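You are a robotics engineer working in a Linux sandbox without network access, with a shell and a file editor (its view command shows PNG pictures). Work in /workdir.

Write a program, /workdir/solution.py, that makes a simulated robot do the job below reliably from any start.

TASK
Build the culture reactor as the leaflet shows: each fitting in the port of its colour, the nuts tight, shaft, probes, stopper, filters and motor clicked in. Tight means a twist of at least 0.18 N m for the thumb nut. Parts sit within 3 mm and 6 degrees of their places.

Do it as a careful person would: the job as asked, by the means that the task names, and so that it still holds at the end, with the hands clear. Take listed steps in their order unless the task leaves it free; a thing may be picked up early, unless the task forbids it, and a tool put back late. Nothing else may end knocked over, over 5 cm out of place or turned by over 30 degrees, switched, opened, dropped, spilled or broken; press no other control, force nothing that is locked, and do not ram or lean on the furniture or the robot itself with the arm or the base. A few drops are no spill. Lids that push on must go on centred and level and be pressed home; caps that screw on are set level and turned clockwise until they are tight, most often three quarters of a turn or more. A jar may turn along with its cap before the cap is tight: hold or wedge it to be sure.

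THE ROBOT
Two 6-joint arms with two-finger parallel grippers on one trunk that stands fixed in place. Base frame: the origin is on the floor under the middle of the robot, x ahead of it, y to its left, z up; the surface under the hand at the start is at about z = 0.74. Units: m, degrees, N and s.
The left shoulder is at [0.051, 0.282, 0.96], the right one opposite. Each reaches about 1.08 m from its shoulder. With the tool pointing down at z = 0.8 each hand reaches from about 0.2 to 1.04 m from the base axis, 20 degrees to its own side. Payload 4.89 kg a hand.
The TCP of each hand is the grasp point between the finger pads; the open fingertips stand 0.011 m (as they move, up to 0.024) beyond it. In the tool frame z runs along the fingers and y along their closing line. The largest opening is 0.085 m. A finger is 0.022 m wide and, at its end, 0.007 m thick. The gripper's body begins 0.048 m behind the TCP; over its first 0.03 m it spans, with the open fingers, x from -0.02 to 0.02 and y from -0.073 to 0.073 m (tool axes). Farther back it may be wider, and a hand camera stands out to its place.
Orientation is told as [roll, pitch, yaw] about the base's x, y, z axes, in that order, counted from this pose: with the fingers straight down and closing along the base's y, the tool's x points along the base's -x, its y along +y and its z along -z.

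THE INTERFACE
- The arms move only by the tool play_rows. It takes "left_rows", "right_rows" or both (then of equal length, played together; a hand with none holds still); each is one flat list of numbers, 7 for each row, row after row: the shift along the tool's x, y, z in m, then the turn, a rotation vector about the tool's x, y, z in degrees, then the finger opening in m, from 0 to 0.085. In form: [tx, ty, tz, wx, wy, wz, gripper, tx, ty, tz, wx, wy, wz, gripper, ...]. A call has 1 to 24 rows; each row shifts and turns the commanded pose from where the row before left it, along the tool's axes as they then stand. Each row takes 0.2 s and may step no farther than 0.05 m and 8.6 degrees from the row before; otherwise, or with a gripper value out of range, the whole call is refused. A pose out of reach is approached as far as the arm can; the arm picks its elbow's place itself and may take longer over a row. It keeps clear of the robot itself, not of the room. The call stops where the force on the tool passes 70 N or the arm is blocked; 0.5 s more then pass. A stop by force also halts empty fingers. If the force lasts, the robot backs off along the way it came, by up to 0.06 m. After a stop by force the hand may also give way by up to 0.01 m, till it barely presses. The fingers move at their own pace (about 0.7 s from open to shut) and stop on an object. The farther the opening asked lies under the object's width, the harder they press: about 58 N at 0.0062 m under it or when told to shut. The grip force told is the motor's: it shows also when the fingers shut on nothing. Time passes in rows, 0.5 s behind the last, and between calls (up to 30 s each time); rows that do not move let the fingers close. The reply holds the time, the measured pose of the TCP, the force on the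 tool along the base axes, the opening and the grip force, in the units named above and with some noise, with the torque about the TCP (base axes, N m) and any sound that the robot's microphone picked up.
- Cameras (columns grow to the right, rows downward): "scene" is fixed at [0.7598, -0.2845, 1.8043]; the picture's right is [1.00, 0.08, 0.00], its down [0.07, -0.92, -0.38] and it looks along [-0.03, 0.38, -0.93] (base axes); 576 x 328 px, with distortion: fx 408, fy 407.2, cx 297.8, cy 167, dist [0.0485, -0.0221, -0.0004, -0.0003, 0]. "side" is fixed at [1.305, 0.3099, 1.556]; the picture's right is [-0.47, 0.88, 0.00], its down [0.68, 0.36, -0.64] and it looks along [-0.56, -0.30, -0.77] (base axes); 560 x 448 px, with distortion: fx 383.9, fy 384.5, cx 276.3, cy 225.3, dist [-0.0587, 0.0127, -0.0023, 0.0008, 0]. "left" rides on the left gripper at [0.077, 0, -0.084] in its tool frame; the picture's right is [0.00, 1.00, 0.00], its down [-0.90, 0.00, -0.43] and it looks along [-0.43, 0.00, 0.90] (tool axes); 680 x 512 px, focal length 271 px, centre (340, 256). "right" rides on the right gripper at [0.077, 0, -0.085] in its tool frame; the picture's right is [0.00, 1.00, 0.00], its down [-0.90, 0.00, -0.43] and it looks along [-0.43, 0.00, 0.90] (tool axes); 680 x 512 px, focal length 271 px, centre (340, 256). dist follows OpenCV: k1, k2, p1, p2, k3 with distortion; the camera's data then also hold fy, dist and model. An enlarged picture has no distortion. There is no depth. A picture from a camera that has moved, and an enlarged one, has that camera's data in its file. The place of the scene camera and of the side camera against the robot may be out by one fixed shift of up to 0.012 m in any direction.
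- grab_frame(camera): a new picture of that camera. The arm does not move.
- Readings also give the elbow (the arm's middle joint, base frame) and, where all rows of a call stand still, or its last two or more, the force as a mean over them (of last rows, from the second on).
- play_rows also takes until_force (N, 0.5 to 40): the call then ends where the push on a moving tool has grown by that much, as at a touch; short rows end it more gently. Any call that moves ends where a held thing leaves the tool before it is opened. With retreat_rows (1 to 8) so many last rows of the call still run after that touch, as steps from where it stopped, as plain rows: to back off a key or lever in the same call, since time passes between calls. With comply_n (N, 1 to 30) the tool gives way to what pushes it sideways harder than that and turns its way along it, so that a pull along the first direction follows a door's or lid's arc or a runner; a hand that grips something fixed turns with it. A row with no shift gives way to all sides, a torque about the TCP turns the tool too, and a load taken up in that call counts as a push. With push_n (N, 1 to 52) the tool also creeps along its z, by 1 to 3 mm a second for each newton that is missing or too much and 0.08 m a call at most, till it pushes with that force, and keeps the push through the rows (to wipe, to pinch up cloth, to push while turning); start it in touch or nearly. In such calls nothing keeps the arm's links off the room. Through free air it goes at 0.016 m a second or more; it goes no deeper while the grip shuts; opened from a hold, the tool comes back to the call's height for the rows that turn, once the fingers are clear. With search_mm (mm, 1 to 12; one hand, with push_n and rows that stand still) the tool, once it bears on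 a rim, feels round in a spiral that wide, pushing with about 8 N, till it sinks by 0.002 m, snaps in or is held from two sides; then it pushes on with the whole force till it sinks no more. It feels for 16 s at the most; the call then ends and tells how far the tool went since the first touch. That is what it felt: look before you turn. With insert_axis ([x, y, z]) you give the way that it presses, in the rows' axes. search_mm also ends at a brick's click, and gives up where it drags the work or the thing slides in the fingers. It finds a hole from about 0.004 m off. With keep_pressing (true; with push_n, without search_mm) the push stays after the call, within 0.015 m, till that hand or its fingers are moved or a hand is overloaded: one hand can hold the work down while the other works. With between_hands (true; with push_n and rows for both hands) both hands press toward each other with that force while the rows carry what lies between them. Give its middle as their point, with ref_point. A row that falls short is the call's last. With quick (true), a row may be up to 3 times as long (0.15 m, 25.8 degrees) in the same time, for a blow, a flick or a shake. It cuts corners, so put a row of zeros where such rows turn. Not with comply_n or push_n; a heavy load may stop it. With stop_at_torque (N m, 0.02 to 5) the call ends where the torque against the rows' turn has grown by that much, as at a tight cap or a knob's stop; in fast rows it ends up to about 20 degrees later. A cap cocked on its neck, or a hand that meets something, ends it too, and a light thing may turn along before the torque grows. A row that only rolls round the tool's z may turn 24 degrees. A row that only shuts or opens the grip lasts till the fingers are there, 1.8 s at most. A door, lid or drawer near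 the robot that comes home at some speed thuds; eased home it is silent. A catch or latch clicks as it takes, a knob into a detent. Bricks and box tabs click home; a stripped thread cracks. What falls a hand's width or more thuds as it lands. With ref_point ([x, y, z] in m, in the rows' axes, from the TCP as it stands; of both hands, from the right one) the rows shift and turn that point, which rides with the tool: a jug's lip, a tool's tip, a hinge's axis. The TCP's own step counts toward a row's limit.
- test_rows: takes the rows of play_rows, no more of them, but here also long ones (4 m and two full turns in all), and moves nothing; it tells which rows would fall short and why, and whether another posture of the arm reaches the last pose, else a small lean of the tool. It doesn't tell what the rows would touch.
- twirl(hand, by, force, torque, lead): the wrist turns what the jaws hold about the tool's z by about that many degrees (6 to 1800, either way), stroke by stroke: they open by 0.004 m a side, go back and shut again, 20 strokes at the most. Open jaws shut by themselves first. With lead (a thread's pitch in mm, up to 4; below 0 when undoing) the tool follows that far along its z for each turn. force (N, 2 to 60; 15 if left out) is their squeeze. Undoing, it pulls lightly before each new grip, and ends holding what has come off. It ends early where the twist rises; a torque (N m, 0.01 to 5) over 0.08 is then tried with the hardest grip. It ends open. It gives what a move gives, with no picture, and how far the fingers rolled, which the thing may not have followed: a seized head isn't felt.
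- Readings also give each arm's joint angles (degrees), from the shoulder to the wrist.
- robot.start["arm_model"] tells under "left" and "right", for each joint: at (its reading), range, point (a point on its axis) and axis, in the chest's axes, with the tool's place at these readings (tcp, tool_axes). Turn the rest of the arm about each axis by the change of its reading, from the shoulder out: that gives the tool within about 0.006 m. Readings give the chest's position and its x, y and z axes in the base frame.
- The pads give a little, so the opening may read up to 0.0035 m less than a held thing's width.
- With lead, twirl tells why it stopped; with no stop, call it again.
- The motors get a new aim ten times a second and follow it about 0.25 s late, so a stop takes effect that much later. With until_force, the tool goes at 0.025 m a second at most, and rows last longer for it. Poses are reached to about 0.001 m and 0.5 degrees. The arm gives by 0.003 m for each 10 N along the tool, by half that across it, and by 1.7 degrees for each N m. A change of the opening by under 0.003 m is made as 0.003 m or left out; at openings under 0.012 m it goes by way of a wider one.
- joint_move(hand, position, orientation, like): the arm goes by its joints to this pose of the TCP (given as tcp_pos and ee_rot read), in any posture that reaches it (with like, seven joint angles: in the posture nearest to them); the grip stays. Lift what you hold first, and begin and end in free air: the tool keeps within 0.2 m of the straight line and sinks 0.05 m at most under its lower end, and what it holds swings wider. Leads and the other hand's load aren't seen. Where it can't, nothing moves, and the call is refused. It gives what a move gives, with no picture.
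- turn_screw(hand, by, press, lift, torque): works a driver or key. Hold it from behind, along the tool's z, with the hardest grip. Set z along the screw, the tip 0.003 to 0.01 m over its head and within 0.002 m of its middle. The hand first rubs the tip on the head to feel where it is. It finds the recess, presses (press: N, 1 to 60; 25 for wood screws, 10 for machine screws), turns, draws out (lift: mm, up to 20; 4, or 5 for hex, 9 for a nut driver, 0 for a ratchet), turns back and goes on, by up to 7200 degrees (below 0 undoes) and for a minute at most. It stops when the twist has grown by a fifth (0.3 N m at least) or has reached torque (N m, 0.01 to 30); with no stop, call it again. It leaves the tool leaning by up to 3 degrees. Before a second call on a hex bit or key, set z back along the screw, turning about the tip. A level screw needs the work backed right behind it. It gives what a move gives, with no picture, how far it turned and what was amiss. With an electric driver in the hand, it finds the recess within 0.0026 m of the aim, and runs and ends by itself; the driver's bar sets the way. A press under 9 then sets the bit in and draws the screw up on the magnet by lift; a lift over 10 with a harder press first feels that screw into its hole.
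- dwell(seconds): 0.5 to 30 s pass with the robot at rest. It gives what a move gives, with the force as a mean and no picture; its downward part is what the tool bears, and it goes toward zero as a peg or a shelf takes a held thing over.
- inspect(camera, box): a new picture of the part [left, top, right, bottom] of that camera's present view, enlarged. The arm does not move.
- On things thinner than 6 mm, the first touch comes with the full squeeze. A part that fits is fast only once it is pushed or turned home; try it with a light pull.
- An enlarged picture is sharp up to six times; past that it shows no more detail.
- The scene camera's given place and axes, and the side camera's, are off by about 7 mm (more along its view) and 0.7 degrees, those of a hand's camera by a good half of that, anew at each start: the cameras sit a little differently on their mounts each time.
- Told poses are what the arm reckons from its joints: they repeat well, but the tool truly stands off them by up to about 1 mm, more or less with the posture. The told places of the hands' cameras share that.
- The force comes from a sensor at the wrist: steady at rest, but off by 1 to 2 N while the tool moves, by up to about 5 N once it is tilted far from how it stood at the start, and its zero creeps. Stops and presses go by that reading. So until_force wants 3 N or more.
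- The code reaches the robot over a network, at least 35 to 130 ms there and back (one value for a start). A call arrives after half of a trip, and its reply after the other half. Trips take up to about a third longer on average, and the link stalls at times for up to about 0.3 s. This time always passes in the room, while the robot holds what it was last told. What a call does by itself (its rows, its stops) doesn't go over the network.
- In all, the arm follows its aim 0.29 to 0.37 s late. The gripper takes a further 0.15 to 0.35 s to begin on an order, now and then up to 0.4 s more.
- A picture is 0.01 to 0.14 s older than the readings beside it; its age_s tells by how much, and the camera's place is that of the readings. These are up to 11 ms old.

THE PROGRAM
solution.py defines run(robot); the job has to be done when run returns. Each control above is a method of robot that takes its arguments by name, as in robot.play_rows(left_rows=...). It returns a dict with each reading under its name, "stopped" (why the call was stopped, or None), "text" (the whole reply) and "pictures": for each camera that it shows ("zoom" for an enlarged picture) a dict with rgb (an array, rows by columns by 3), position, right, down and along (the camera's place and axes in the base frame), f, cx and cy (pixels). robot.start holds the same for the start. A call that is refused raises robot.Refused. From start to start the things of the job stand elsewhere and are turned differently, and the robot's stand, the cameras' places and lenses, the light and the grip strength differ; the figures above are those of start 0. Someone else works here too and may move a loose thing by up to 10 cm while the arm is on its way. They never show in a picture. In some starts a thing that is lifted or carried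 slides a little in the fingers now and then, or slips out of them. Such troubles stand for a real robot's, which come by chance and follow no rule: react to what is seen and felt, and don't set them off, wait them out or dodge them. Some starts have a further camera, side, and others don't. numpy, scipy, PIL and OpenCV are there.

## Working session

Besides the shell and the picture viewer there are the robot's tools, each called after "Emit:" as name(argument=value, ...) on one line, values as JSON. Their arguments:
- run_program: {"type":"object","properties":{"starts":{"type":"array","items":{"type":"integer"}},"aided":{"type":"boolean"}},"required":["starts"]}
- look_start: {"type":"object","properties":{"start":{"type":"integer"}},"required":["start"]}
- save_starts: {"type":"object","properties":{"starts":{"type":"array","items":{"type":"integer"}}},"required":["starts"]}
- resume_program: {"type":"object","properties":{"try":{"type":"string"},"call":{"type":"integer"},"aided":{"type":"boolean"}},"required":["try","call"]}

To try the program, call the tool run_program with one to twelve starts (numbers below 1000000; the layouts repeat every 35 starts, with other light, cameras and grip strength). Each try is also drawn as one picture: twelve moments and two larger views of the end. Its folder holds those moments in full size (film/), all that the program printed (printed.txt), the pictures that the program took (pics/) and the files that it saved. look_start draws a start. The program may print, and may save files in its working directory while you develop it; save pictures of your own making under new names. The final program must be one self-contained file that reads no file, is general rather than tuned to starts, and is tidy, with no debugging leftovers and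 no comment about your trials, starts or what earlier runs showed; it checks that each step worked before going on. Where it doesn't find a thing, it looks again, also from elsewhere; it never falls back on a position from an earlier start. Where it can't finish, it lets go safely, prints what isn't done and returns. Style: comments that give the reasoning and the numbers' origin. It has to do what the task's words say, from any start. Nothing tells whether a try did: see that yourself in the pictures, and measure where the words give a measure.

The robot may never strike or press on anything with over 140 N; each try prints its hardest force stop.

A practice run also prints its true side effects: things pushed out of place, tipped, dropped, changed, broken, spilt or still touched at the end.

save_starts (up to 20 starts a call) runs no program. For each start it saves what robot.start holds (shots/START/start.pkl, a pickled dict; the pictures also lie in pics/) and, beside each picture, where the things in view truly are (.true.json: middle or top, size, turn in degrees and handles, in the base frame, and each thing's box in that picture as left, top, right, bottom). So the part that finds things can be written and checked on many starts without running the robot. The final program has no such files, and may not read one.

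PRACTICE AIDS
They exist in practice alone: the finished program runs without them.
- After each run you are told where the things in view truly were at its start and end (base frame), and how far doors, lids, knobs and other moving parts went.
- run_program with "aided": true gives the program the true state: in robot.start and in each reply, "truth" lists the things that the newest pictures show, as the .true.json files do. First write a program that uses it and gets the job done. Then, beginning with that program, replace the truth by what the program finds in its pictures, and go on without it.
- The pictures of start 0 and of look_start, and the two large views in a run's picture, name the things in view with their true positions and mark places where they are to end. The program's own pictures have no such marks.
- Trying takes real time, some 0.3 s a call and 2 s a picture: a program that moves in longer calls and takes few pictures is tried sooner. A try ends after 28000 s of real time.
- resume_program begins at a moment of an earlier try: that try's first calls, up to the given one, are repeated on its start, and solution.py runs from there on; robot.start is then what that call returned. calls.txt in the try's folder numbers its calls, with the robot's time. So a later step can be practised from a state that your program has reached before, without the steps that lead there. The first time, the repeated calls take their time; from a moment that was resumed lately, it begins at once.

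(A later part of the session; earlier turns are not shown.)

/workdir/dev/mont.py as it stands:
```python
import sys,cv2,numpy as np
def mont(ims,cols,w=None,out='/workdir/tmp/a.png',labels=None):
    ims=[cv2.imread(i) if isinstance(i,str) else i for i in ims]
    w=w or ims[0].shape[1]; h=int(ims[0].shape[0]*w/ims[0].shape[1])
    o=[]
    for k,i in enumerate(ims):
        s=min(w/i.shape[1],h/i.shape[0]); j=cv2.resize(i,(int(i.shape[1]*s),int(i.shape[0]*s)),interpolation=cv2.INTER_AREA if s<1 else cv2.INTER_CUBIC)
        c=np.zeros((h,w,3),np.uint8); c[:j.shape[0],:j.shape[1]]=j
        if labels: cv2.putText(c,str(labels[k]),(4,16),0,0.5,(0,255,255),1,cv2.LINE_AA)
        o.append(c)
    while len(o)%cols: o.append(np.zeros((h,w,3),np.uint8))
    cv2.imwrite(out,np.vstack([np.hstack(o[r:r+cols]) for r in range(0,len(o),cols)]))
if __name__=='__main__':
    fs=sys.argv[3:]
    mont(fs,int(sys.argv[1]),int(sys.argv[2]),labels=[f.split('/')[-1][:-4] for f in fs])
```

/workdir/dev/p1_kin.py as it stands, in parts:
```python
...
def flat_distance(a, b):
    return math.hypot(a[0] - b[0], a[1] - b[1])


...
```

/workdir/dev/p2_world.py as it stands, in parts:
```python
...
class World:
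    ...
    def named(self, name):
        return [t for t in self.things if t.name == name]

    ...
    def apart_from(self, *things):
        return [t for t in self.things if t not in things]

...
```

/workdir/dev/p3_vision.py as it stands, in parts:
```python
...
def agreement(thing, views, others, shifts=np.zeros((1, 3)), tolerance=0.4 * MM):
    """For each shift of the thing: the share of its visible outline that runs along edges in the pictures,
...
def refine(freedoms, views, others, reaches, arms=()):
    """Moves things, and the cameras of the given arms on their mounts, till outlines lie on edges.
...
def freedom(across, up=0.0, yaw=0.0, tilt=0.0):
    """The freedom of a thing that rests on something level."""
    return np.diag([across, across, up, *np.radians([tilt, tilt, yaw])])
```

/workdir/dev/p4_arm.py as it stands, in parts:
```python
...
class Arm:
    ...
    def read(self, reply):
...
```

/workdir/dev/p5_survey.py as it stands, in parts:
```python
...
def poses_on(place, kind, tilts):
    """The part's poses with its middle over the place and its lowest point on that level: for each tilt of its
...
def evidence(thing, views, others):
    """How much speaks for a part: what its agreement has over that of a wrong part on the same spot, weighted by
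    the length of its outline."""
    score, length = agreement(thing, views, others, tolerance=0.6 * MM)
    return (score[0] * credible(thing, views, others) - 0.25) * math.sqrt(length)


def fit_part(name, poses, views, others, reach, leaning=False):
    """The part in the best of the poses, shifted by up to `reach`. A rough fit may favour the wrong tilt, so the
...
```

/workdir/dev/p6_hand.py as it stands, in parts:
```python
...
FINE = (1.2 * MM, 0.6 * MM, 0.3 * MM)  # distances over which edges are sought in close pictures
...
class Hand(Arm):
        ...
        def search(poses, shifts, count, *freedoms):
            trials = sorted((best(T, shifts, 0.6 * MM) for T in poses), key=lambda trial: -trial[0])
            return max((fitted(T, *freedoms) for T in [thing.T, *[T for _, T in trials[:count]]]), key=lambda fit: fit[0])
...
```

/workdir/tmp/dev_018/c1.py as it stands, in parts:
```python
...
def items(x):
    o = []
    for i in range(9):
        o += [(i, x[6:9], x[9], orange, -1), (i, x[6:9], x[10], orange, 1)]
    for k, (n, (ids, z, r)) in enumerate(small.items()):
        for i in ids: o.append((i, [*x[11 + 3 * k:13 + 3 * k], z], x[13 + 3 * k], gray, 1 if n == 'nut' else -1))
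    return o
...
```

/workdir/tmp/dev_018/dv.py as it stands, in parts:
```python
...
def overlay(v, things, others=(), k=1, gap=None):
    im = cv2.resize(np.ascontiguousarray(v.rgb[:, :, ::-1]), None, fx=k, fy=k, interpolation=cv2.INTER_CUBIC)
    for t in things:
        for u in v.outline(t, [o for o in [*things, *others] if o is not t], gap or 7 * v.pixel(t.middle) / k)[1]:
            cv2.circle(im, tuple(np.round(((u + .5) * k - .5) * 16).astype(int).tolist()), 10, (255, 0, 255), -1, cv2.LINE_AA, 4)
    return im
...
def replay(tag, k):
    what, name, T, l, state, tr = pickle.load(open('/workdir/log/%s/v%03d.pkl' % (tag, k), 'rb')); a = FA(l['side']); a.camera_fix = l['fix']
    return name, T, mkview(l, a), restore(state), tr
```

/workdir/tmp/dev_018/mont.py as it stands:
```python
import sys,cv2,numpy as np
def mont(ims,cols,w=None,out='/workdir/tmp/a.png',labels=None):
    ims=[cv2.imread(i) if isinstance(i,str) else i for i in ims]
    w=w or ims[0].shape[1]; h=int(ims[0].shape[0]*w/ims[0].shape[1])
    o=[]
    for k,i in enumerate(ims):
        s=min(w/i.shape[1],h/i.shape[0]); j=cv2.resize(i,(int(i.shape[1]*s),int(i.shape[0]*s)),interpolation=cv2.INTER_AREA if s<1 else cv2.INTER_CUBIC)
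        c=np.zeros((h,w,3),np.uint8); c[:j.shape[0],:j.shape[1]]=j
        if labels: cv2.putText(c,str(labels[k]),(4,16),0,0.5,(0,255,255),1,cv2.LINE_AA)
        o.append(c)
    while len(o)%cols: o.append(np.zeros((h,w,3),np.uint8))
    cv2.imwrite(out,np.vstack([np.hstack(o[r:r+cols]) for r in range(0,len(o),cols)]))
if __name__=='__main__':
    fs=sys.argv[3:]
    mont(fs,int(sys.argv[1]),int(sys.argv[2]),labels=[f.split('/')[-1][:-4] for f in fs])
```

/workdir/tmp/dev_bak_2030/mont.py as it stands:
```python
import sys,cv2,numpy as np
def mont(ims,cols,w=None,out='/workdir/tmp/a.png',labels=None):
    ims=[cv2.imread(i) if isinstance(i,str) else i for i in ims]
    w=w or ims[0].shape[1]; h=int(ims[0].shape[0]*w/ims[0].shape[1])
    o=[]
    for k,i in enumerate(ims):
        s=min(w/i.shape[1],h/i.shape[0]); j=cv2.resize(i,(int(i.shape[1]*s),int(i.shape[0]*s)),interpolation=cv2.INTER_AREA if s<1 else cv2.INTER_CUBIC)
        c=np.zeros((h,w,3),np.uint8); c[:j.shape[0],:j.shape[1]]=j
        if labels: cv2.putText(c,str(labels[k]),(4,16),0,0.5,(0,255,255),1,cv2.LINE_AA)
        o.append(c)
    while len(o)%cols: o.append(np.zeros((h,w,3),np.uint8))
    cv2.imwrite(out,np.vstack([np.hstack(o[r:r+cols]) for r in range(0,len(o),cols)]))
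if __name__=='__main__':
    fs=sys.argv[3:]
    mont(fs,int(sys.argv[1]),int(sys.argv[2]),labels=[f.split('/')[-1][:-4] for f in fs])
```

```bash
cd /workdir/dev; grep -n "def fit_part" -A32 p5_survey.py; grep -n "def poses_on" -A16 p5_survey.py; grep -n "def credible" -A28 p5_survey.py; cat > t44.py <<'EOF'
import glob,re,collections
d=collections.defaultdict(list)
for f in glob.glob('/workdir/log/0[23]*/log.txt'):
    name=None
    for l in open(f):
        m=re.search(r's (pick|relocate) (.*?) (lean|left|right)',l)
        if m: name=m.group(2)
        m=re.search(r's hold (-?[\d.]+) .*(slid|SLID) (-?[\d.]+) .*(#\d+)',l)
        if m: d[name].append((max(float(m.group(1)),float(m.group(3))),f.split('/')[3],m.group(4)))
for k,v in d.items():
    v.sort(); print(k,len(v),'median %.2f'%v[len(v)//2][0],v[:4])
EOF
./py t44.py
```

```text
294:def fit_part(name, poses, views, others, reach, leaning=False):
295-    """The part in the best of the poses, shifted by up to `reach`. A rough fit may favour the wrong tilt, so the
296-    best poses of each tilt are refined. A leaning part may also tilt further and lie higher."""
297-    model, trials = Thing(name, KINDS[name].shape, poses[0]), []
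298-    step = max(1.5 * MM, reach / 16)
299-    for _, group in itertools.groupby(poses, lambda T: round(T[2, 2], 3)):
300-        group = list(group)
301-        for T in best_poses(model, group, views, others, shift_grid(reach, step), 0.8 * step)[:min(len(group) // 8 + 1, 4)]:
302-            trials.append(model.moved(T))
303-            room = freedom(2 * MM, 3 * MM, 6, 6) if leaning else freedom(2 * MM, yaw=6)
304-            refine({trials[-1]: room}, views, others, (3 * MM, 2 * MM, 1 * MM) if leaning else (2 * MM, 1 * MM))
305-    return max(trials, key=lambda trial: evidence(trial, views, others))
306-
307-
308-def holes_for(thing, world):
309-    """The free holes that the part could stand in: what they are in, and its pose there."""
310-    rack, holder = world.one('rack'), world.one('holder')
311-    if thing.name == 'filter':  # on its cone, 10 mm from its end
312-        return [(holder, holder.T @ pose(np.array([x, 0, HOLDER_TOP - 10]) * MM)) for x, _ in HOLDER_HOLES]
313-    taken = [t.T[:3, 3] for t in world.things if t.carrier is rack and not t.lost]
314-    holes = [rack.T @ rack_place(name) for name in RACK if thing.name in RACK]
315-    return [(rack, T) for T in holes if all(flat_distance(T[:3, 3], place) > 0.01 for place in taken)]
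316-
317-
318-def find_small_parts(views, world, loose):
319-    """Checks the loose parts, and looks for those that are lost: where they last were, in holes, and on the bench
320-    as the kit is laid out. Gives those that it found."""
321-    def trial(name, poses, point, reach, carrier=None):
322-        near = nearest_views(views, point, known, 3)
323-        seen = fit_part(name, poses, near, known, reach)
324-        seen.carrier = carrier
325-        return evidence(seen, near, known), seen
326-
254:def poses_on(place, kind, tilts):
255-    """The part's poses with its middle over the place and its lowest point on that level: for each tilt of its
256-    axis, turned all round in steps that move its outline by some 6 mm."""
257-    step = next(a for a in (15, 10, 6, 4) if math.radians(a) * kind.shape.ball[1] < 6 * MM or a == 4)
258-    poses = []
259-    for tilt in tilts:
260-        upright = not 5 < tilt < 175
261-        for spin in range(0, 1 if upright else kind.period or 1, 20):
262-            rest = kind.rest(tilt, spin)
263-            poses += [standing(*place, yaw) @ rest for yaw in range(0, kind.period or step if upright else 360, step)]
264-    return poses
265-
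266-
267-def nearest_views(views, point, others, count):
268-    """The views that show the point best."""
269-    def shows(view):
270-        return view.inside(view.project(point), 0.025 / view.pixel(point)) and view.unhidden(point[None], others)[0]
274:def credible(thing, views, others):
275-    """How far a good fit may be believed, from 0 to 1. Only an upright part can reach into another thing: in a
276-    hole. And a rod fits any long edge, but then it fits as well when shifted along by half its length."""
277-    if thing.tilt < 15:
278-        return 1
279-    depths = [t.shape.distance(apply(inverse(t.T), thing.skin), MM).min() for t in others if not t.lost]
280-    if min(thing.skin[:, 2].min() - TABLE, *depths, 0) < -4 * MM:
281-        return 0
282-    shifts = np.outer((0, 0.5, -0.5), thing.kind.length * thing.T[:3, 2])
283-    here, *along = agreement(thing, views, others, shifts, 0.8 * MM)[0]
284-    return np.clip(3 * (1 - max(along) / max(here, 0.01)), 0, 1)
285-
286-
287-def evidence(thing, views, others):
288-    """How much speaks for a part: what its agreement has over that of a wrong part on the same spot, weighted by
289-    the length of its outline."""
290-    score, length = agreement(thing, views, others, tolerance=0.6 * MM)
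291-    return (score[0] * credible(thing, views, others) - 0.25) * math.sqrt(length)
292-
293-
294-def fit_part(name, poses, views, others, reach, leaning=False):
295-    """The part in the best of the poses, shifted by up to `reach`. A rough fit may favour the wrong tilt, so the
296-    best poses of each tilt are refined. A leaning part may also tilt further and lie higher."""
297-    model, trials = Thing(name, KINDS[name].shape, poses[0]), []
298-    step = max(1.5 * MM, reach / 16)
299-    for _, group in itertools.groupby(poses, lambda T: round(T[2, 2], 3)):
300-        group = list(group)
301-        for T in best_poses(model, group, views, others, shift_grid(reach, step), 0.8 * step)[:min(len(group) // 8 + 1, 4)]:
302-            trials.append(model.moved(T))
steel impeller 34 median 0.52 [(0.33, '035_start114', '#17'), (0.36, '026_start21', '#20'), (0.38, '035_start130', '#13'), (0.39, '026_start24', '#16')]
stirrer shaft 39 median 0.76 [(0.61, '035_start114', '#8'), (0.64, '035_start130', '#8'), (0.66, '035_start127', '#8'), (0.67, '026_start24', '#8')]
spacer sleeve 24 median 0.69 [(0.53, '026_start1', '#42'), (0.53, '035_start125', '#19'), (0.54, '035_start121', '#21'), (0.57, '035_start130', '#18')]
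plastic impeller 25 median 0.55 [(0.4, '035_start127', '#26'), (0.41, '026_start34', '#26'), (0.45, '035_start125', '#24'), (0.46, '026_start21', '#30')]
head plate 24 median 0.77 [(0.63, '035_start114', '#32'), (0.68, '035_start122', '#32'), (0.69, '035_start127', '#42'), (0.7, '035_start117', '#29')]
thumb nut 82 median 0.75 [(0.12, '035_start115', '#47'), (0.5, '035_start114', '#48'), (0.56, '035_start114', '#49'), (0.58, '026_start1', '#64')]
drive coupling 20 median 0.72 [(0.61, '035_start121', '#66'), (0.62, '035_start120', '#55'), (0.66, '035_start111', '#54'), (0.66, '035_start119', '#52')]
blanking stopper 31 median 0.63 [(0.47, '024_start33', '#70'), (0.51, '026_start21', '#77'), (0.52, '035_start117', '#60'), (0.53, '035_start130', '#64')]
temperature probe 17 median 0.70 [(0.56, '035_start127', '#75'), (0.59, '026_start34', '#67'), (0.62, '035_start119', '#62'), (0.64, '026_start21', '#86')]
oxygen probe 18 median 0.67 [(0.62, '024_start33', '#80'), (0.63, '035_start121', '#84'), (0.63, '035_start127', '#80'), (0.64, '026_start21', '#91')]
acidity probe 21 median 0.71 [(0.59, '035_start131', '#75'), (0.61, '035_start117', '#75'), (0.61, '035_start130', '#79'), (0.62, '035_start127', '#85')]
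vent condenser 16 median 0.66 [(0.53, '035_start127', '#90'), (0.59, '035_start117', '#80'), (0.6, '026_start34', '#88'), (0.61, '035_start119', '#77')]
air pipe 18 median 0.76 [(0.66, '035_start119', '#82'), (0.67, '026_start34', '#93'), (0.67, '035_start127', '#95'), (0.71, '026_start1', '#131')]
filter 51 median 0.56 [(0.28, '035_start111', '#103'), (0.36, '030_start41', '#100'), (0.4, '035_start121', '#107'), (0.41, '035_start117', '#90')]
motor 36 median 0.73 [(0.61, '035_start130', '#107'), (0.63, '035_start127', '#114'), (0.64, '035_start131', '#100'), (0.65, '026_start24', '#139')]
```

```bash
cd /workdir/dev; cat > t45.py <<'EOF'
from dv import *
from p6_hand import *
ims=[]
for tag,k in [('035_start114',45),('035_start114',46),('035_start114',47),('035_start114',43),('035_start114',44),('035_start115',45),('035_start115',46)]:
    name,T,v,w,tr=replay(tag,k)
    thing=min(w.named(name),key=lambda t:flat_distance(t.middle,T[:3,3])); others=w.apart_from(thing)
    out=[]
    for tilt in thing.kind.rests:
        s=fit_part(name,poses_on(thing.foot,thing.kind,[tilt]),[v],others,12*MM)
        ev=evidence(s,[v],others)
        refine({s: freedom(2 * MM, 0.2 * MM, 3, 0)}, [v], others, FINE)
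        out.append('%.0f: %.2f ev %.3f'%(tilt,agreement(s,[v],others)[0][0],ev))
        if tilt>170 or tilt<5:
            if k in(45,46,47) and '114' in tag: 
                cv2.imwrite('/workdir/tmp/n%d.jpg'%len(ims),overlay(v,[s],others)); ims.append('/workdir/tmp/n%d.jpg'%len(ims))
    print(tag,k,out)
EOF
./py t45.py; ./py mont.py 2 800 /workdir/tmp/n[0-5].jpg
```

```text
035_start114 45 ['90: 0.24 ev 0.003', '52: 0.53 ev 0.119', '180: 0.59 ev -0.038', '0: 0.56 ev 0.134']
035_start114 46 ['90: 0.25 ev 0.003', '52: 0.54 ev 0.121', '180: 0.57 ev -0.041', '0: 0.56 ev 0.118']
035_start114 47 ['90: 0.30 ev 0.045', '52: 0.48 ev 0.122', '180: 0.64 ev 0.087', '0: 0.54 ev 0.120']
035_start114 43 ['90: 0.25 ev 0.003', '52: 0.34 ev 0.052', '180: 0.34 ev -0.077', '0: 0.59 ev 0.134']
035_start114 44 ['90: 0.33 ev 0.067', '52: 0.44 ev 0.126', '180: 0.32 ev 0.071', '0: 0.73 ev 0.186']
035_start115 45 ['90: 0.25 ev -0.037', '52: 0.44 ev 0.082', '180: 0.32 ev -0.121', '0: 0.66 ev 0.154']
035_start115 46 ['90: 0.32 ev 0.037', '52: 0.40 ev 0.097', '180: 0.33 ev -0.133', '0: 0.77 ev 0.200']
```

View /workdir/tmp/a.png

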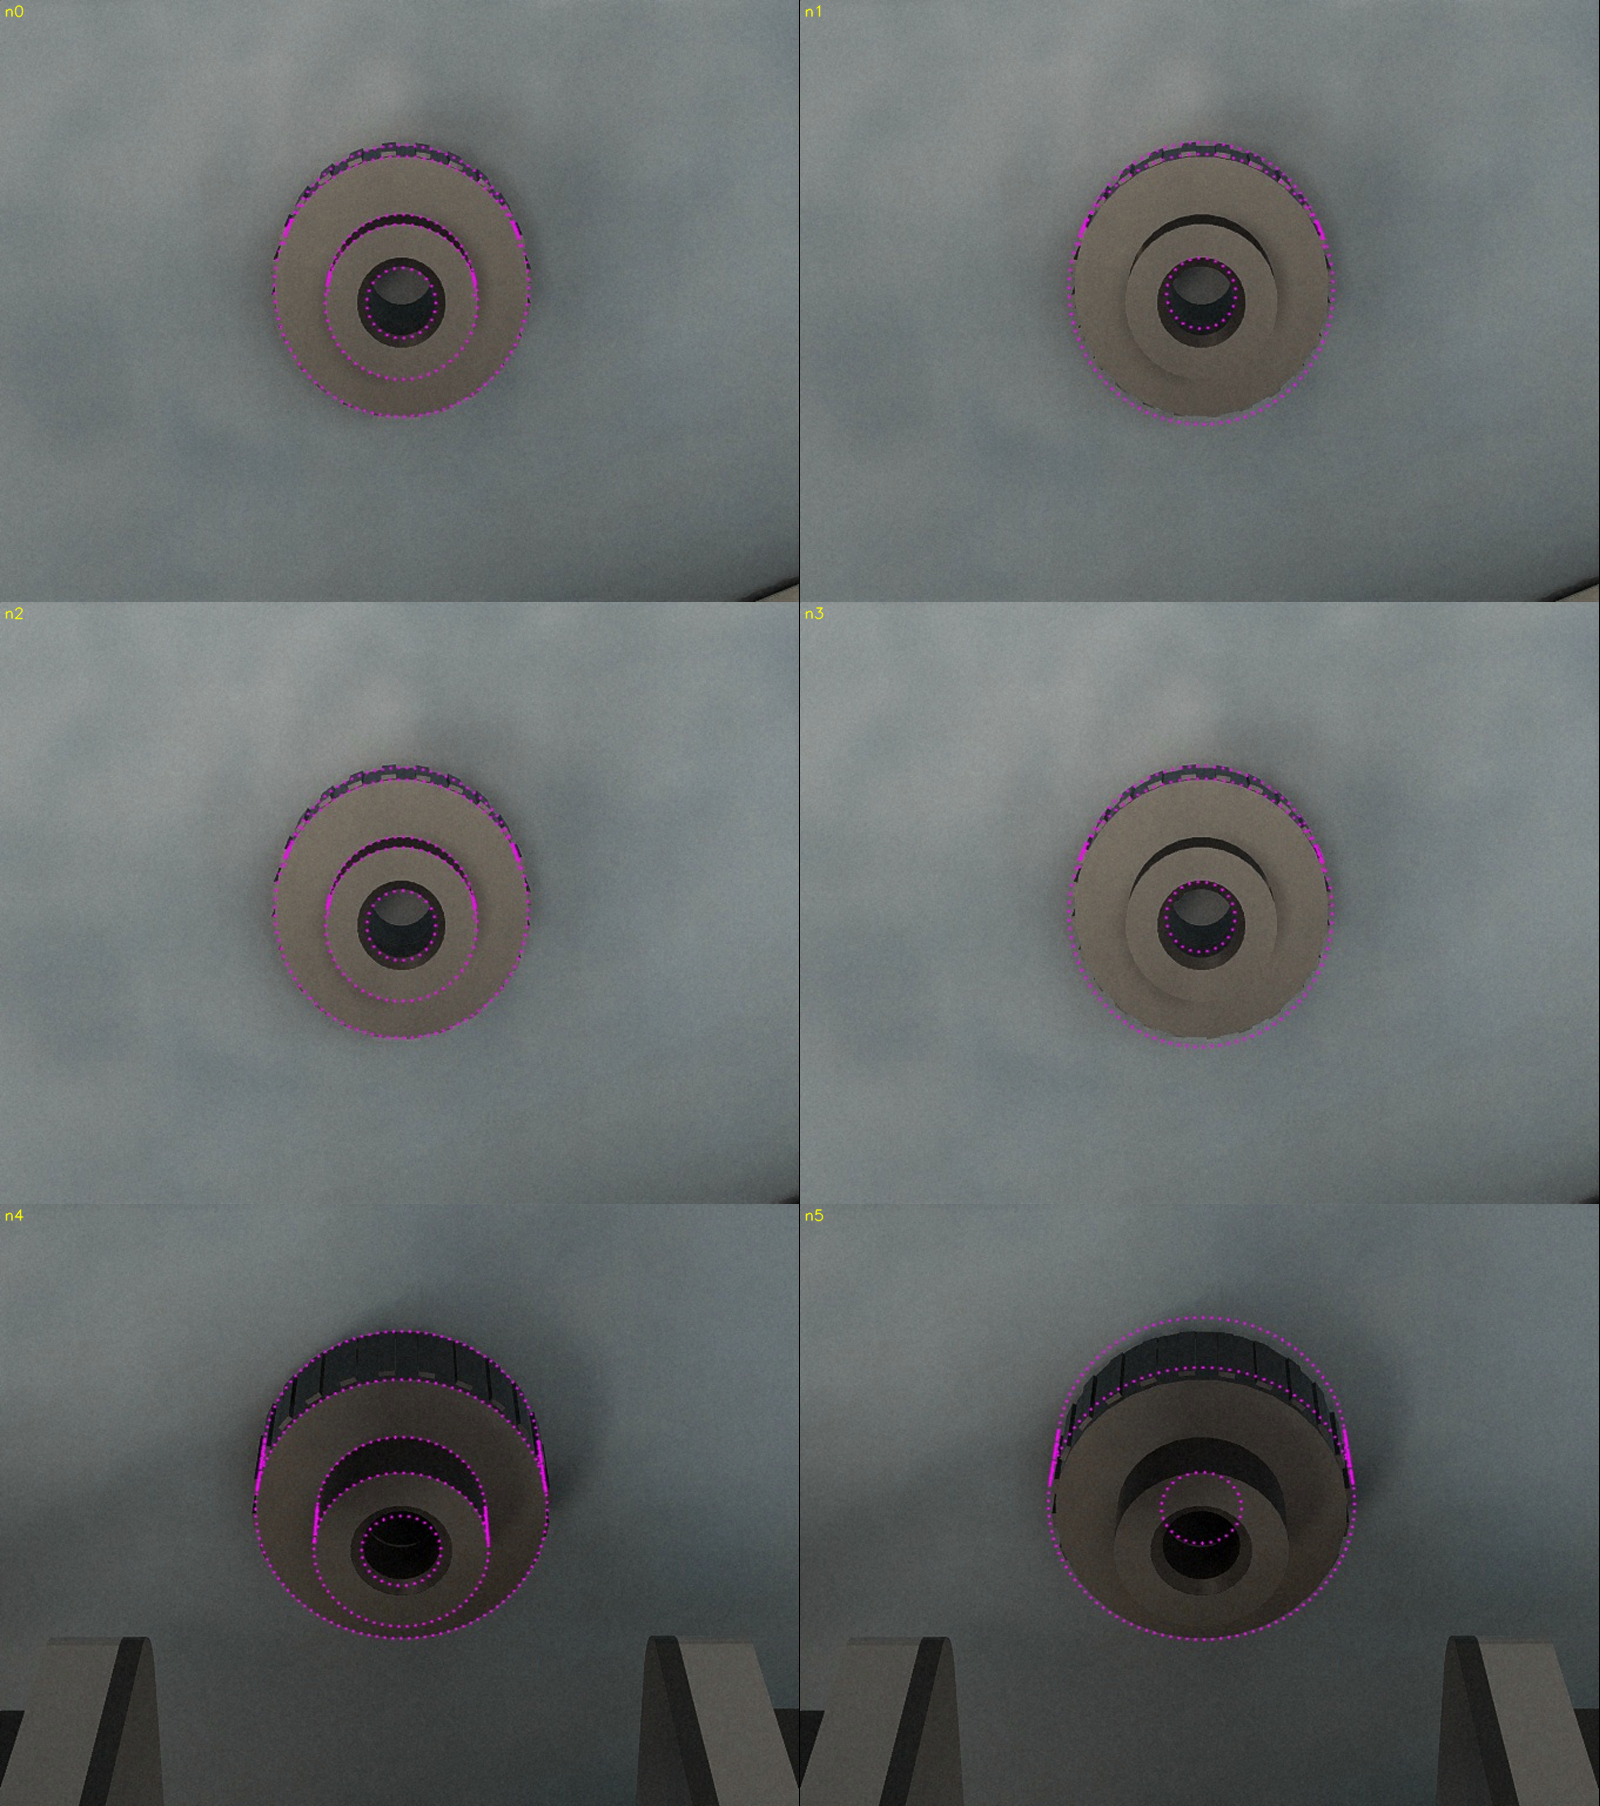

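```bash
cd /workdir/log; for s in 117 122; do grep -n -A24 "stage 18" 035_start$s/log.txt | cut -c1-220; echo; done; cd /workdir/dev; cat t38.py; ./py t38.py | tail -30
```

```text
474:669/1109s == stage 18 motor cpu 107
475-672/1116s   rests 0.62 0.62 differ 0
476-672/1116s fit motor [645.1, -231.4, 759.0] by [0.0, 0.8, 0.0] tilt 90.0 agree 0.62 #98
477-672/1116s relocate motor left [585.0, -140.0] lean 60 tilt 90 to 0
478-675/1126s fit motor [645.2, -231.5, 759.3] by [0.1, -0.1, 0.3] tilt 90.0 agree 0.61 #99
479-675/1126s     off [0.4, 0.3, -1.2] [0.1, -0.1, 0.1]
480-676/1128s     off [0.2, 0.5, -1.5] [0.1, -0.2, 0.2]
481-678/1132s grip 38.9 ([0.0, 0.4, 0.3], [0.1, -0.1, 0.1]) [ 0.8  1.1 -1.3]
482-679/1133s     risen [0.3, 0.6, -1.3] [0.2, -0.2, 0.2]
483-681/1136s     stop [623.1, -193.5, 864.5] aim [-44.4, 46.1, 52.9] [ 0.5  0.7 -1. ] [-0.08  0.04 -0.03] stopped in row 3 (left hand): the held thing left the tool; the commanded pose is now the 
484-681/1136s TROUBLE the motor slipped out of the fingers
485-682/1141s      heard: thud
486-726/1198s   check base 0.66 1368.0
487-726/1198s   check rack 0.82 360.4
488-726/1198s   check holder 0.77 291.4
489-739/1222s survey [('rack', [771.9, -121.4]), ('base', [783.1, 158.9]), ('leafl', [1112.0, 117.4]), ('holde', [604.4, 52.6]), ('head ', [793.3, 167.0])] LOST ['motor']
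490-739/1222s clutter []
491-780/1277s   check base 0.66 1310.3
492-780/1277s   check rack 0.80 389.1
493-780/1277s   check holder 0.79 282.0
494-793/1300s survey [('rack', [771.9, -121.4]), ('base', [783.1, 158.9]), ('leafl', [1112.0, 117.4]), ('holde', [604.4, 52.6]), ('head ', [793.3, 167.0])] LOST ['motor']
495-793/1300s clutter []
496-822/1346s   check base 0.66 1427.3
497-822/1346s   check rack 0.79 275.3
498-822/1346s   check holder 0.75 312.7

545:808/1397s == stage 18 motor cpu 120
546-812/1406s   rests 0.72 0.72 differ 0
547-812/1406s fit motor [535.3, -74.8, 759.0] by [-0.7, -0.6, 0.0] tilt 90.0 agree 0.72 #110
548-812/1406s relocate motor left [495.0, -50.0] lean 60 tilt 90 to 0
549-815/1414s fit motor [535.3, -74.5, 759.6] by [0.0, 0.4, 0.6] tilt 90.0 agree 0.76 #111
550-815/1414s     off [-0.3, 0.2, 0.9] [-0.1, 0.0, -0.1]
551-816/1417s     off [-0.3, -0.1, 1.4] [-0.1, 0.1, -0.2]
552-818/1420s grip 38.7 ([-0.3, -0.0, 0.1], [-0.1, 0.0, 0.1]) [0.  0.7 0.7]
553-819/1422s     risen [-0.5, -0.4, 1.2] [-0.2, 0.1, -0.0]
554-824/1429s hold 0.69 ([-0.5, -0.7, -0.2], [-0.1, -0.1, 0.0]) slid 0.69 ([-0.6, -1.2, -0.4], [-0.4, 0.0, -0.8]) #112
555-824/1429s     off [0.5, 0.1, -0.3] [0.4, -0.2, -0.1]
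556-825/1432s   down 12.0 ([-0.5, 0.2, 12.1], [-0.1, 0.1, 0.2]) [ 0.4 -3.1 -0.5] None 
557-825/1432s     off [-0.3, 0.3, -0.1] [0.1, 0.1, 0.1]
558-826/1433s   down 3.0 ([0.4, -0.1, 2.9], [-0.1, 0.1, 0.2]) [ 0.6 -3.6 -0.5] None 
559-826/1433s     off [0.4, 0.1, -0.2] [0.0, 0.1, 0.2]
560-827/1434s   down -2.5 ([0.3, -0.2, -1.4], [-0.2, -0.1, 0.2]) [ 0.  -3.9  4.7] None 
561-829/1438s     risen [0.7, 0.6, -0.4] [-0.0, 0.1, 0.3]
562-833/1443s   rests 0.72 0.72 differ 0
563-833/1443s fit motor [495.7, -51.0, 781.3] by [0.7, -0.7, -0.2] tilt 0.0 agree 0.72 #113
564-833/1443s pick motor lean 0 [0.0, 0.0, 78.9]
565-836/1446s fit motor [495.8, -51.0, 781.1] by [0.1, -0.1, -0.2] tilt 0.0 agree 0.72 #114
566-836/1446s     off [-0.5, -0.5, 0.7] [0.1, 0.1, -0.4]
567-837/1449s     off [-0.6, -0.6, 0.3] [0.2, 0.1, -0.6]
568-839/1452s grip 38.7 ([-0.3, 0.1, -0.1], [0.2, -0.2, 0.1]) [0.  0.3 1.5]
569-840/1454s     stop [495.5, -50.5, 933.9] aim [0.7, 0.2, 14.2] [0.2 0.2 1.2] [ 0.06  0.03 -0.06] stopped in row 6 (left hand): the held thing left the tool; the commanded pose is now the 

import glob, re
tot = 0
for f in sorted(glob.glob('../log/0*/log.txt')):
    L = open(f).read().split('\n'); picks = sum(' grip ' in l for l in L); tot += picks
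    for i, l in enumerate(L):
        if 'slipped out' in l and 'INDUCED' not in L[i - 1]:
            g = max(j for j in range(i) if ' grip ' in L[j]) if any(' grip ' in x for x in L[:i]) else 0
            t = lambda l: int(re.match(r'\d+/(\d+)s', l).group(1)); c = lambda l: int(l.split('/')[0])
            m = re.search(r'stop (\[.*?\]) aim (\[.*?\]).*?(row \d+)?', L[i - 1]); r = re.search(r'row \d+', L[i - 1])
            print(f.split('/')[2], l.split('the ')[1].split(' slip')[0][:12], 'dt', t(l) - t(L[g]), 'calls', c(l) - c(L[g]), m and m.group(1), m and m.group(2), r and r.group(0), '|', ' '.join(x.split()[1] for x in L[g + 1:i - 1]))
print(tot, 'picks')
018_start7 motor dt 5 calls 2 [766.7, -82.5, 1105.3] [-1.2, 0.5, 17.7] row 11 | heard:
019_start11 steel impell dt 3 calls 2 [615.3, 177.2, 913.9] [0.2, -0.0, 42.2] row 4 | risen
019_start11 filter dt 3 calls 2 [729.3, 278.4, 894.4] [-0.5, -0.1, 119.4] row 4 | risen
019_start11 filter dt 6 calls 3 [755.0, -106.4, 956.5] [26.2, 265.9, 60.3] row 5 | risen heard:
019_start5 filter dt 4 calls 2 [767.2, -110.8, 937.6] [-16.9, 13.1, 77.7] row 5 | risen heard:
019_start5 filter dt 1 calls 1 [755.2, -116.4, 816.5] [0.5, -0.4, 0.8] row 4 | 
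019_start5 motor dt 11 calls 3 [692.5, -207.0, 810.6] [0.8, -0.8, 1.0] row 13 | risen
019_start7 thumb nut dt 6 calls 3 [811.3, 242.5, 938.1] [-66.8, -65.0, -6.8] row 8 | risen heard:
019_start7 thumb nut dt 15 calls 13 [747.7, 180.1, 900.5] [-1.0, 0.5, -9.3] row 2 | risen hold hold sight off down off down off
019_start8 drive coupli dt 3 calls 2 [588.0, 175.3, 948.7] [-0.4, -0.2, 0.3] row 5 | risen heard:
020_start19 spacer sleev dt 1 calls 1 [823.9, 401.4, 818.4] [2.0, -0.8, -1.2] row 5 | 
026_start21 steel impell dt 4 calls 2 [657.6, 164.2, 812.1] [-87.3, -34.1, -5.9] row 13 | risen
026_start21 head plate dt 1 calls 1 [1095.4, 336.3, 829.5] [-0.3, -0.3, -0.6] row 5 | 
026_start34 acidity prob dt 4 calls 2 [871.4, 330.4, 960.9] [0.3, 0.3, 89.8] row 6 | risen
030_start72 stirrer shaf dt 1 calls 1 [467.1, -127.4, 816.7] [-0.5, -0.1, 0.4] row 4 | 
030_start72 stirrer shaf dt 1 calls 1 [529.6, -64.9, 819.0] [2.5, -1.2, -0.9] row 4 | 
030_start72 stirrer shaf dt 2 calls 1 [427.6, 39.2, 813.6] [-0.1, 0.3, 0.5] row 4 | 
035_start114 thumb nut dt 2 calls 1 [632.2, 169.9, 818.6] [-0.1, 0.2, 0.6] row 5 | 
035_start114 thumb nut dt 4 calls 2 [755.6, 178.2, 872.0] [-68.7, -83.8, 59.3] row 6 | risen
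035_start117 motor dt 4 calls 3 [623.1, -193.5, 864.5] [-44.4, 46.1, 52.9] row 3 | risen
035_start122 motor dt 2 calls 1 [495.5, -50.5, 933.9] [0.7, 0.2, 14.2] row 6 | 
959 picks
```

```bash
cd /workdir; cat dev/devrun.py; ls; ls tries 2>/dev/null | tail -5
```

```text
"""dev wrapper: log to file, overlays, checkpoints"""
import faulthandler, os, pickle, sys, time, traceback, glob, resource
import p1_kin
from p7_job import *
from dv import overlay, pack
cv2.setNumThreads(1); np.set_printoptions(precision=2, suppress=True)
class Counted:
    truth = []; p = 0
    def dropped(s, f, k):
        """dev only: lets a carried part fall, to test the recovery"""
        h = next(h for h in s.job.hands if h.side + '_rows' in k); key = h.side + '_rows'
        if not h.held: s.left = None; return
        if s.left is None: s.left = s.rng.uniform(.08, .4) if s.rng.random() < s.p and h.held not in s.fell else 9
        if 'until_force' in k or 'push_n' in k: return
        rows = np.reshape(k[key], (-1, 7)).copy()
        for i, r in enumerate(rows):
            s.left -= np.linalg.norm(r[:3])
            if s.left < 0:
                rows = rows[:i + 3]; rows[i:, 6] = min(h.held.kind.width + .012, .085); s.fell.append(h.held); s.left = None
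                f(**{key: rows.ravel().tolist()}); s.n += 1; r = dict(f(**{key: [0, 0, 0, 0, 0, 0, 0] * 3})); r['stopped'] = 'INDUCED: the held thing left the tool'
                return r
    def __init__(s, robot, n=0): s.r, s.n, s.start, s.Refused, s.t = robot, n, robot.start, robot.Refused, robot.start.get('t', 0)
    def __getattr__(s, name):
        f = getattr(s.r, name)
        def call(**k):
            s.n += 1; r = s.dropped(f, k) if name == 'play_rows' and s.p else None; r = r or f(**k); s.t = r.get('t', s.t); s.truth = r.get('truth') or s.truth
            h = [l for l in r.get('text', '').split('\n') if 'heard' in l]
            if h: p1_kin.log('    ', *h)
            return r
        return call
def fresh(job):
    for h in job.hands: h.shunned = []; h.pressed = []; h.misses = 0
    for t in job.world.things:
        if t.name in KINDS: t.kind = KINDS[t.name]; t.shape = t.kind.shape
        if t.name == 'base': t.shape = base_shape()
        if t.name == 'rack': t.shape = rack_shape()
    job.__dict__.setdefault('done', {})
def nut_test(job, R):
    h = job.builder
    for nut in job.world.named('thumb nut'):
        grasp = pose((0, 0, 7 * MM + tip_length(nut.kind.width)), FINGERS_DOWN)
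        frames = spins(nut.T, ALL_ROUND); frames = frames[np.abs(h.linkage.joints(frames @ grasp)[0][:, 5]) < 2.3]
        T = h.stance(frames, grasp, .034, .03, nut) @ grasp
        h.go(raised(T, .025), grip=.034); h.steer(raised(T, .012)); h.steer(T); h.move(grip=0, still=3); out = []; A = h.at
        for k in range(14):
            h.play([h.aim @ pose(rotation=turn(UP, 1))], still=2); out.append('%.1f:%.2f' % (motion(A, h.at)[5], -h.torque[2]))
            if -h.torque[2] > .3: break
        p1_kin.log('NUT', *out); h.move(grip=.034, still=2); h.rise(.04)
def main(robot, limit=4000, resume=None, last=99, after=None, hooks={}, drops=0, seed=0, lost=None):
    faulthandler.dump_traceback_later(limit, exit=True)
    tag = os.path.basename(os.getcwd()); d = '/workdir/log/%s' % tag; os.makedirs(d, exist_ok=True); f = open(d + '/log.txt', 'w'); R = Counted(robot); count = [0]
    def write(*a):
        out = []
        for x in a:
            if isinstance(x, tuple) and len(x) == 2 and isinstance(x[1], View):
                count[0] += 1; out.append('#%d' % count[0])
                c = [t for t in R.truth if t['name'].endswith(x[0].name)]
                if c and x is a[-1]:
                    part = job.world.one(x[0].name); mid = apply(x[0].T, part.shape.ball[0])
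                    t = min(c, key=lambda t: np.linalg.norm(t['centre'] - mid)); out.append('true-seen %s tilt %s' % (mm(t['centre'] - mid), t['tilt']))
                im = overlay(x[1], [x[0]], [t for t in job.world.things if t.name != x[0].name]); cv2.imwrite('%s/%03d.jpg' % (d, count[0]), im, [1, 85])
                pickle.dump((a[0], x[0].name, x[0].T, pack(x[1]), state(), R.truth), open('%s/v%03d.pkl' % (d, count[0]), 'wb'))
            elif isinstance(x, list) and x and isinstance(x[0], View):
                pickle.dump(([pack(v) for v in x], state()), open('%s/sv%d.pkl' % (d, job.surveys), 'wb'))
            else: out.append(str(x))
        print('%d/%.0fs' % (R.n, R.t), *out, file=f, flush=True)
    def state(): return [(t.name, t.T, t.lost, t.carrier and job.world.things.index(t.carrier)) for t in job.world.things]
    def attach(r):
        job.robot = r
        for h in job.hands: h.robot = r
    p1_kin.LOG[:] = [write]; first = 0
    if resume:
        job, first, R.n = pickle.load(open('/workdir/log/%s.pkl' % resume, 'rb')); fresh(job); attach(R)
    if resume and lost:
        for h in job.hands: h.read(robot.start); h.aim, h.grip = h.at, min(h.opening, OPEN)
        for t in job.world.named(lost):
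            if t not in job.fitted: t.lost, t.carrier, t.T = True, None, np.eye(4)
    if not resume: job = Job(R)
    import random; R.job, R.p, R.rng, R.fell, R.left = job, drops, random.Random(tag + str(seed)), [], None
    try:
        for k, stage in list(enumerate(job.stages()))[first:last + 1]:
            write('== stage', k, getattr(stage, 'args', [''])[0], 'cpu %.0f' % time.process_time())
            try: stage()
            except Trouble as e:
                write('FAILED', e)
                if not drops or k < 6: raise
                for h in job.hands:
                    if h.held: job.put_down(h)
                for t in job.world.things:
                    if t.lost: t.lost, t.carrier, t.T = False, job.world.things[0], np.eye(4); job.fitted.append(t)
            if k in hooks: hooks[k](job, R)
            attach(None); pickle.dump((job, k + 1, R.n), open('%s/%d.pkl' % (d, k + 1), 'wb')); attach(R)
        if after: after(job, R)
        if last == 99: job.stand_back(); write('DONE')
    except Exception: write(traceback.format_exc()[-900:])
    write('end cpu %.0f mem %d' % (time.process_time(), resource.getrusage(0).ru_maxrss / 1024))
data
dev
log
pics
runs
shots
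solution.py
start0
tmp
```

```bash
cd /workdir/log; grep -n -A32 "stage 5 " 035_start127/log.txt | grep -v " off " | cut -c1-200; grep -n -A40 "stage 16 " 035_start120/log.txt | grep -v " off " | cut -c1-200; grep -h FAILED 0[23]*/log.txt | cut -d' ' -f2- | sort | uniq -c
```

```text
126:178/306s == stage 5 head plate cpu 79
127-183/311s fit head plate [1006.0, -124.2, 752.0] by [0.2, -0.1, 0.0] tilt 0.0 agree 0.91 #29
128-183/311s pick head plate lean 22 [-4.1, 1.5, 39.8]
129-187/322s fit head plate [1006.0, -124.4, 752.0] by [0.0, -0.2, -0.1] tilt 0.0 agree 0.82 #30
132-190/327s grip 31.2 ([-0.3, -0.1, -0.1], [-0.3, 0.1, 0.0]) [-0.7 -0.8  0.1]
133-191/329s     risen [-0.3, 0.1, -0.5] [-0.3, -0.0, -0.1]
134-196/339s hold 0.63 ([0.2, -0.2, -0.1], [0.2, -0.3, -1.7]) SLID 0.80 ([0.2, -1.5, 0.0], [-1.5, 0.1, -3.5]) #31
135-196/339s TROUBLE the head plate cannot be put in as it is held
136-196/339s TROUBLE the head plate cannot be put in as it is held
137-196/339s put down head plate [645.0, -335.0, 734.0]
138-200/350s hold 0.78 ([0.6, -0.4, -0.1], [-0.0, -0.3, -0.1]) slid 0.78 ([0.6, -0.4, -0.4], [0.2, -0.2, -0.1]) #32
140-201/355s   down 12.0 ([0.1, -0.2, 12.0], [0.4, -0.1, 0.1]) [-0.4 -0.5 -1. ] None 
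142-202/357s     stop [647.0, -337.9, 780.0] aim [-0.1, -0.1, -3.2] [-0.6  0.2 -0.7] [-0.17 -0.11 -0.03] stopped in row 2 (right hand): the force on the tool changed by as much as was asked; the 
143-202/357s   down 3.0 ([-0.0, 0.2, 6.3], [-0.0, 0.2, 0.1]) [-0.6  0.2 -0.7] STOP 
144-204/360s     risen [-0.1, -0.0, 0.1] [0.0, 0.0, 0.0]
145-207/363s fit head plate [635.9, -344.3, 746.0] by [-0.1, -0.0, 0.0] tilt 0.0 agree 0.79 #33
146-207/363s pick head plate lean 0 [0.0, 0.0, 37.4]
147-210/366s fit head plate [635.9, -344.0, 746.0] by [0.1, 0.3, -0.0] tilt 0.0 agree 0.46 #34
150-212/370s     stop [645.1, -335.0, 774.7] aim [-0.4, 0.6, -3.4] [ 0.2 -0.1  2. ] [-0.03  0.01  0.  ] stopped in row 2 (right hand): the force on the tool changed by as much as was asked; the 
151-213/372s     risen [0.0, -0.1, -0.2] [-0.0, -0.1, 0.0]
152-213/372s TROUBLE the fingers met something on their way to the head plate
153-257/433s   check base 0.56 1297.7
154-257/433s   check rack 0.63 707.1
155-257/433s   check holder 0.73 256.7
156-257/433s   hunt head plate 0.75
157-270/457s survey [('rack', [565.3, -132.7]), ('base', [787.1, -85.0]), ('leafl', [993.0, -351.0]), ('holde', [564.9, -40.5]), ('head ', [635.5, -344.7])]  []
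158-270/457s clutter []
421:613/1050s == stage 16 filter cpu 100
422-617/1055s   rests 0.75 0.75 differ 0
423-617/1055s fit filter [687.6, 197.2, 752.3] by [-0.2, -0.3, 0.1] tilt 90.0 agree 0.75 #88
424-617/1055s pick filter lean 38 [-13.0, 0.0, 31.8]
425-622/1068s fit filter [686.6, 196.8, 752.3] by [-1.0, -0.4, -0.0] tilt 90.0 agree 0.69 #89
428-625/1073s grip 24.8 ([0.2, 0.2, -0.6], [0.1, 0.2, 0.0]) [ 0.5  2.5 -1.2]
429-626/1075s     risen [0.2, 0.2, 0.2] [-0.0, 0.3, 0.1]
430-631/1083s hold 0.54 ([-0.0, -0.0, -0.4], [-0.7, -0.1, -0.0]) slid 0.55 ([-0.1, 2.1, 0.1], [-0.5, -0.2, 0.2]) #90
431-633/1085s sight vent condenser ([0.6, 0.8, 0.0], [0.0, 0.0, 0.0]) agree 0.51 of 291 #91
433-634/1086s   down 21.0 ([-0.6, 0.3, 20.9], [-0.2, -0.0, -0.1]) [-0.3 -1.  -1.5] None 
435-635/1088s   down 12.0 ([0.1, -0.3, 12.7], [-0.2, -0.0, -0.1]) [-0.4 -0.1 -1.7] None 
437-636/1089s     stop [788.4, 142.2, 933.6] aim [1.2, -0.0, -4.4] [-0.4 -0.8 -0.9] [-0.09 -0.05  0.08] stopped in row 2 (left hand): the force on the tool changed by as much as was asked; the c
438-636/1089s   down -2.5 ([-0.1, 0.3, 1.5], [-0.4, -0.1, -0.1]) [-0.4 -0.8 -0.9] STOP 
439-638/1092s     risen [0.2, 0.2, -0.4] [0.0, 0.0, 0.0]
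442-643/1098s     stop [788.7, 129.4, 954.3] aim [0.5, 0.6, -4.0] [ 0.8  0.2 -0.3] [-0.05  0.12  0.02] stopped in row 2 (left hand): the force on the tool changed by as much as was asked; the c
443-643/1098s   touch ([-0.3, -0.5, -0.9], [-0.0, -0.1, -0.1]) [ 0.8  0.2 -0.3] 
444-644/1100s      heard: snap
445-644/1100s     pushed [-1.   0.4 18.7]
446-645/1101s   press 20 ([0.8, -0.6, -2.1], [-0.1, -0.3, -0.1]) [-0.4  0.2  9.3] heard: snap
447-646/1103s     risen [-0.4, 0.2, -5.6] [-0.0, 0.7, -0.0]
448-649/1105s confirm filter [-0.1, -0.4, 1.9] agree 0.58 291.2 #92
449-649/1105s == stage 17 filter cpu 102
450-652/1110s   rests 0.71 0.71 differ 0
451-652/1110s fit filter [684.8, -207.9, 752.3] by [-0.3, -0.3, 0.0] tilt 90.0 agree 0.71 #93
452-652/1110s pick filter lean 60 [-15.9, 0.0, 27.6]
453-656/1118s fit filter [684.8, -207.9, 752.4] by [-0.1, 0.1, 0.1] tilt 90.0 agree 0.30 #94
454-656/1118s TROUBLE the filter is not where it was
455-701/1179s   check base 0.66 1478.6
456-701/1179s   check rack 0.84 340.7
457-701/1179s   check holder 0.82 272.1
458-714/1201s   found filter [685.3, -207.4, 752.3] tilt 90 gain 0.165
459-714/1201s survey [('rack', [737.2, -104.5]), ('base', [795.9, 94.1]), ('leafl', [1229.9, 51.7]), ('holde', [674.9, -17.1]), ('head ', [804.9, 84.3])]  []
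460-718/1213s   rests 0.72 0.72 differ 0
461-718/1213s fit filter [685.3, -208.0, 752.3] by [-0.0, -0.6, -0.0] tilt 90.0 agree 0.72 #95
      3 FAILED the motor could not be fitted
      2 FAILED the plastic impeller could not be fitted
      1 FAILED the spacer sleeve could not be fitted
      2 FAILED the steel impeller could not be fitted
     12 FAILED the stirrer shaft could not be fitted
      2 FAILED the thumb nut could not be fitted
      1 FAILED the vent condenser could not be fitted
```

```bash
cd /workdir/dev; ./py mont.py 3 600 /workdir/log/035_start120/09[34].jpg /workdir/log/035_start111/103.jpg /workdir/log/035_start127/031.jpg /workdir/log/035_start114/017.jpg /workdir/log/035_start122/114.jpg; cat > t46.py <<'EOF'
import glob,re,collections
d=collections.defaultdict(list)
for f in glob.glob('/workdir/log/0[23]*/log.txt'):
    L=open(f).read().split('\n')
    for i,l in enumerate(L):
        m=re.search(r's fit (.*?) \[.*by (\[.*?\]).*agree (-?[\d.]+) (#\d+)',l)
        if m and re.search(r's (pick|relocate) ',L[i-1]): d[m.group(1)].append((float(m.group(3)),f.split('/')[3][:3]+'_'+f.split('start')[1][:-8],m.group(4),'GONE' if 'TROUBLE' in L[i+1] else ''))
for k,v in d.items():
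    v.sort(); print(k,len(v),'median %.2f'%v[len(v)//2][0],*['%.2f %s%s %s;'%x for x in v if x[0]<.45])
EOF
./py t46.py
```

```text
steel impeller 33 median 0.63
stirrer shaft 47 median 0.75 -0.01 030_72#40 GONE; 0.03 030_50#69 GONE; 0.26 030_50#17 GONE; 0.35 030_50#49 ; 0.38 030_50#30 ;
spacer sleeve 26 median 0.83 -0.01 026_34#17 GONE;
plastic impeller 31 median 0.75 0.36 026_4#61 ;
head plate 26 median 0.89 -0.03 026_1#51 GONE;
thumb nut 89 median 0.70 -0.04 024_18#5 GONE; -0.03 035_119#38 GONE; 0.01 030_41#45 GONE; 0.33 026_24#56 ; 0.36 035_114#47 ;
drive coupling 21 median 0.82 0.01 035_121#59 GONE;
blanking stopper 32 median 0.70 0.38 026_21#70 ;
temperature probe 17 median 0.76
oxygen probe 17 median 0.73
acidity probe 23 median 0.76
vent condenser 17 median 0.70
air pipe 19 median 0.79
filter 55 median 0.63 0.06 035_111#96 GONE; 0.23 035_120#100 GONE; 0.29 035_119#86 GONE; 0.30 035_120#103 GONE; 0.30 035_120#94 GONE; 0.30 035_127#99 ; 0.43 035_119#89 ; 0.43 035_122#98 ;
motor 41 median 0.71 0.01 035_115#2 GONE; 0.38 030_45#2 ;
```

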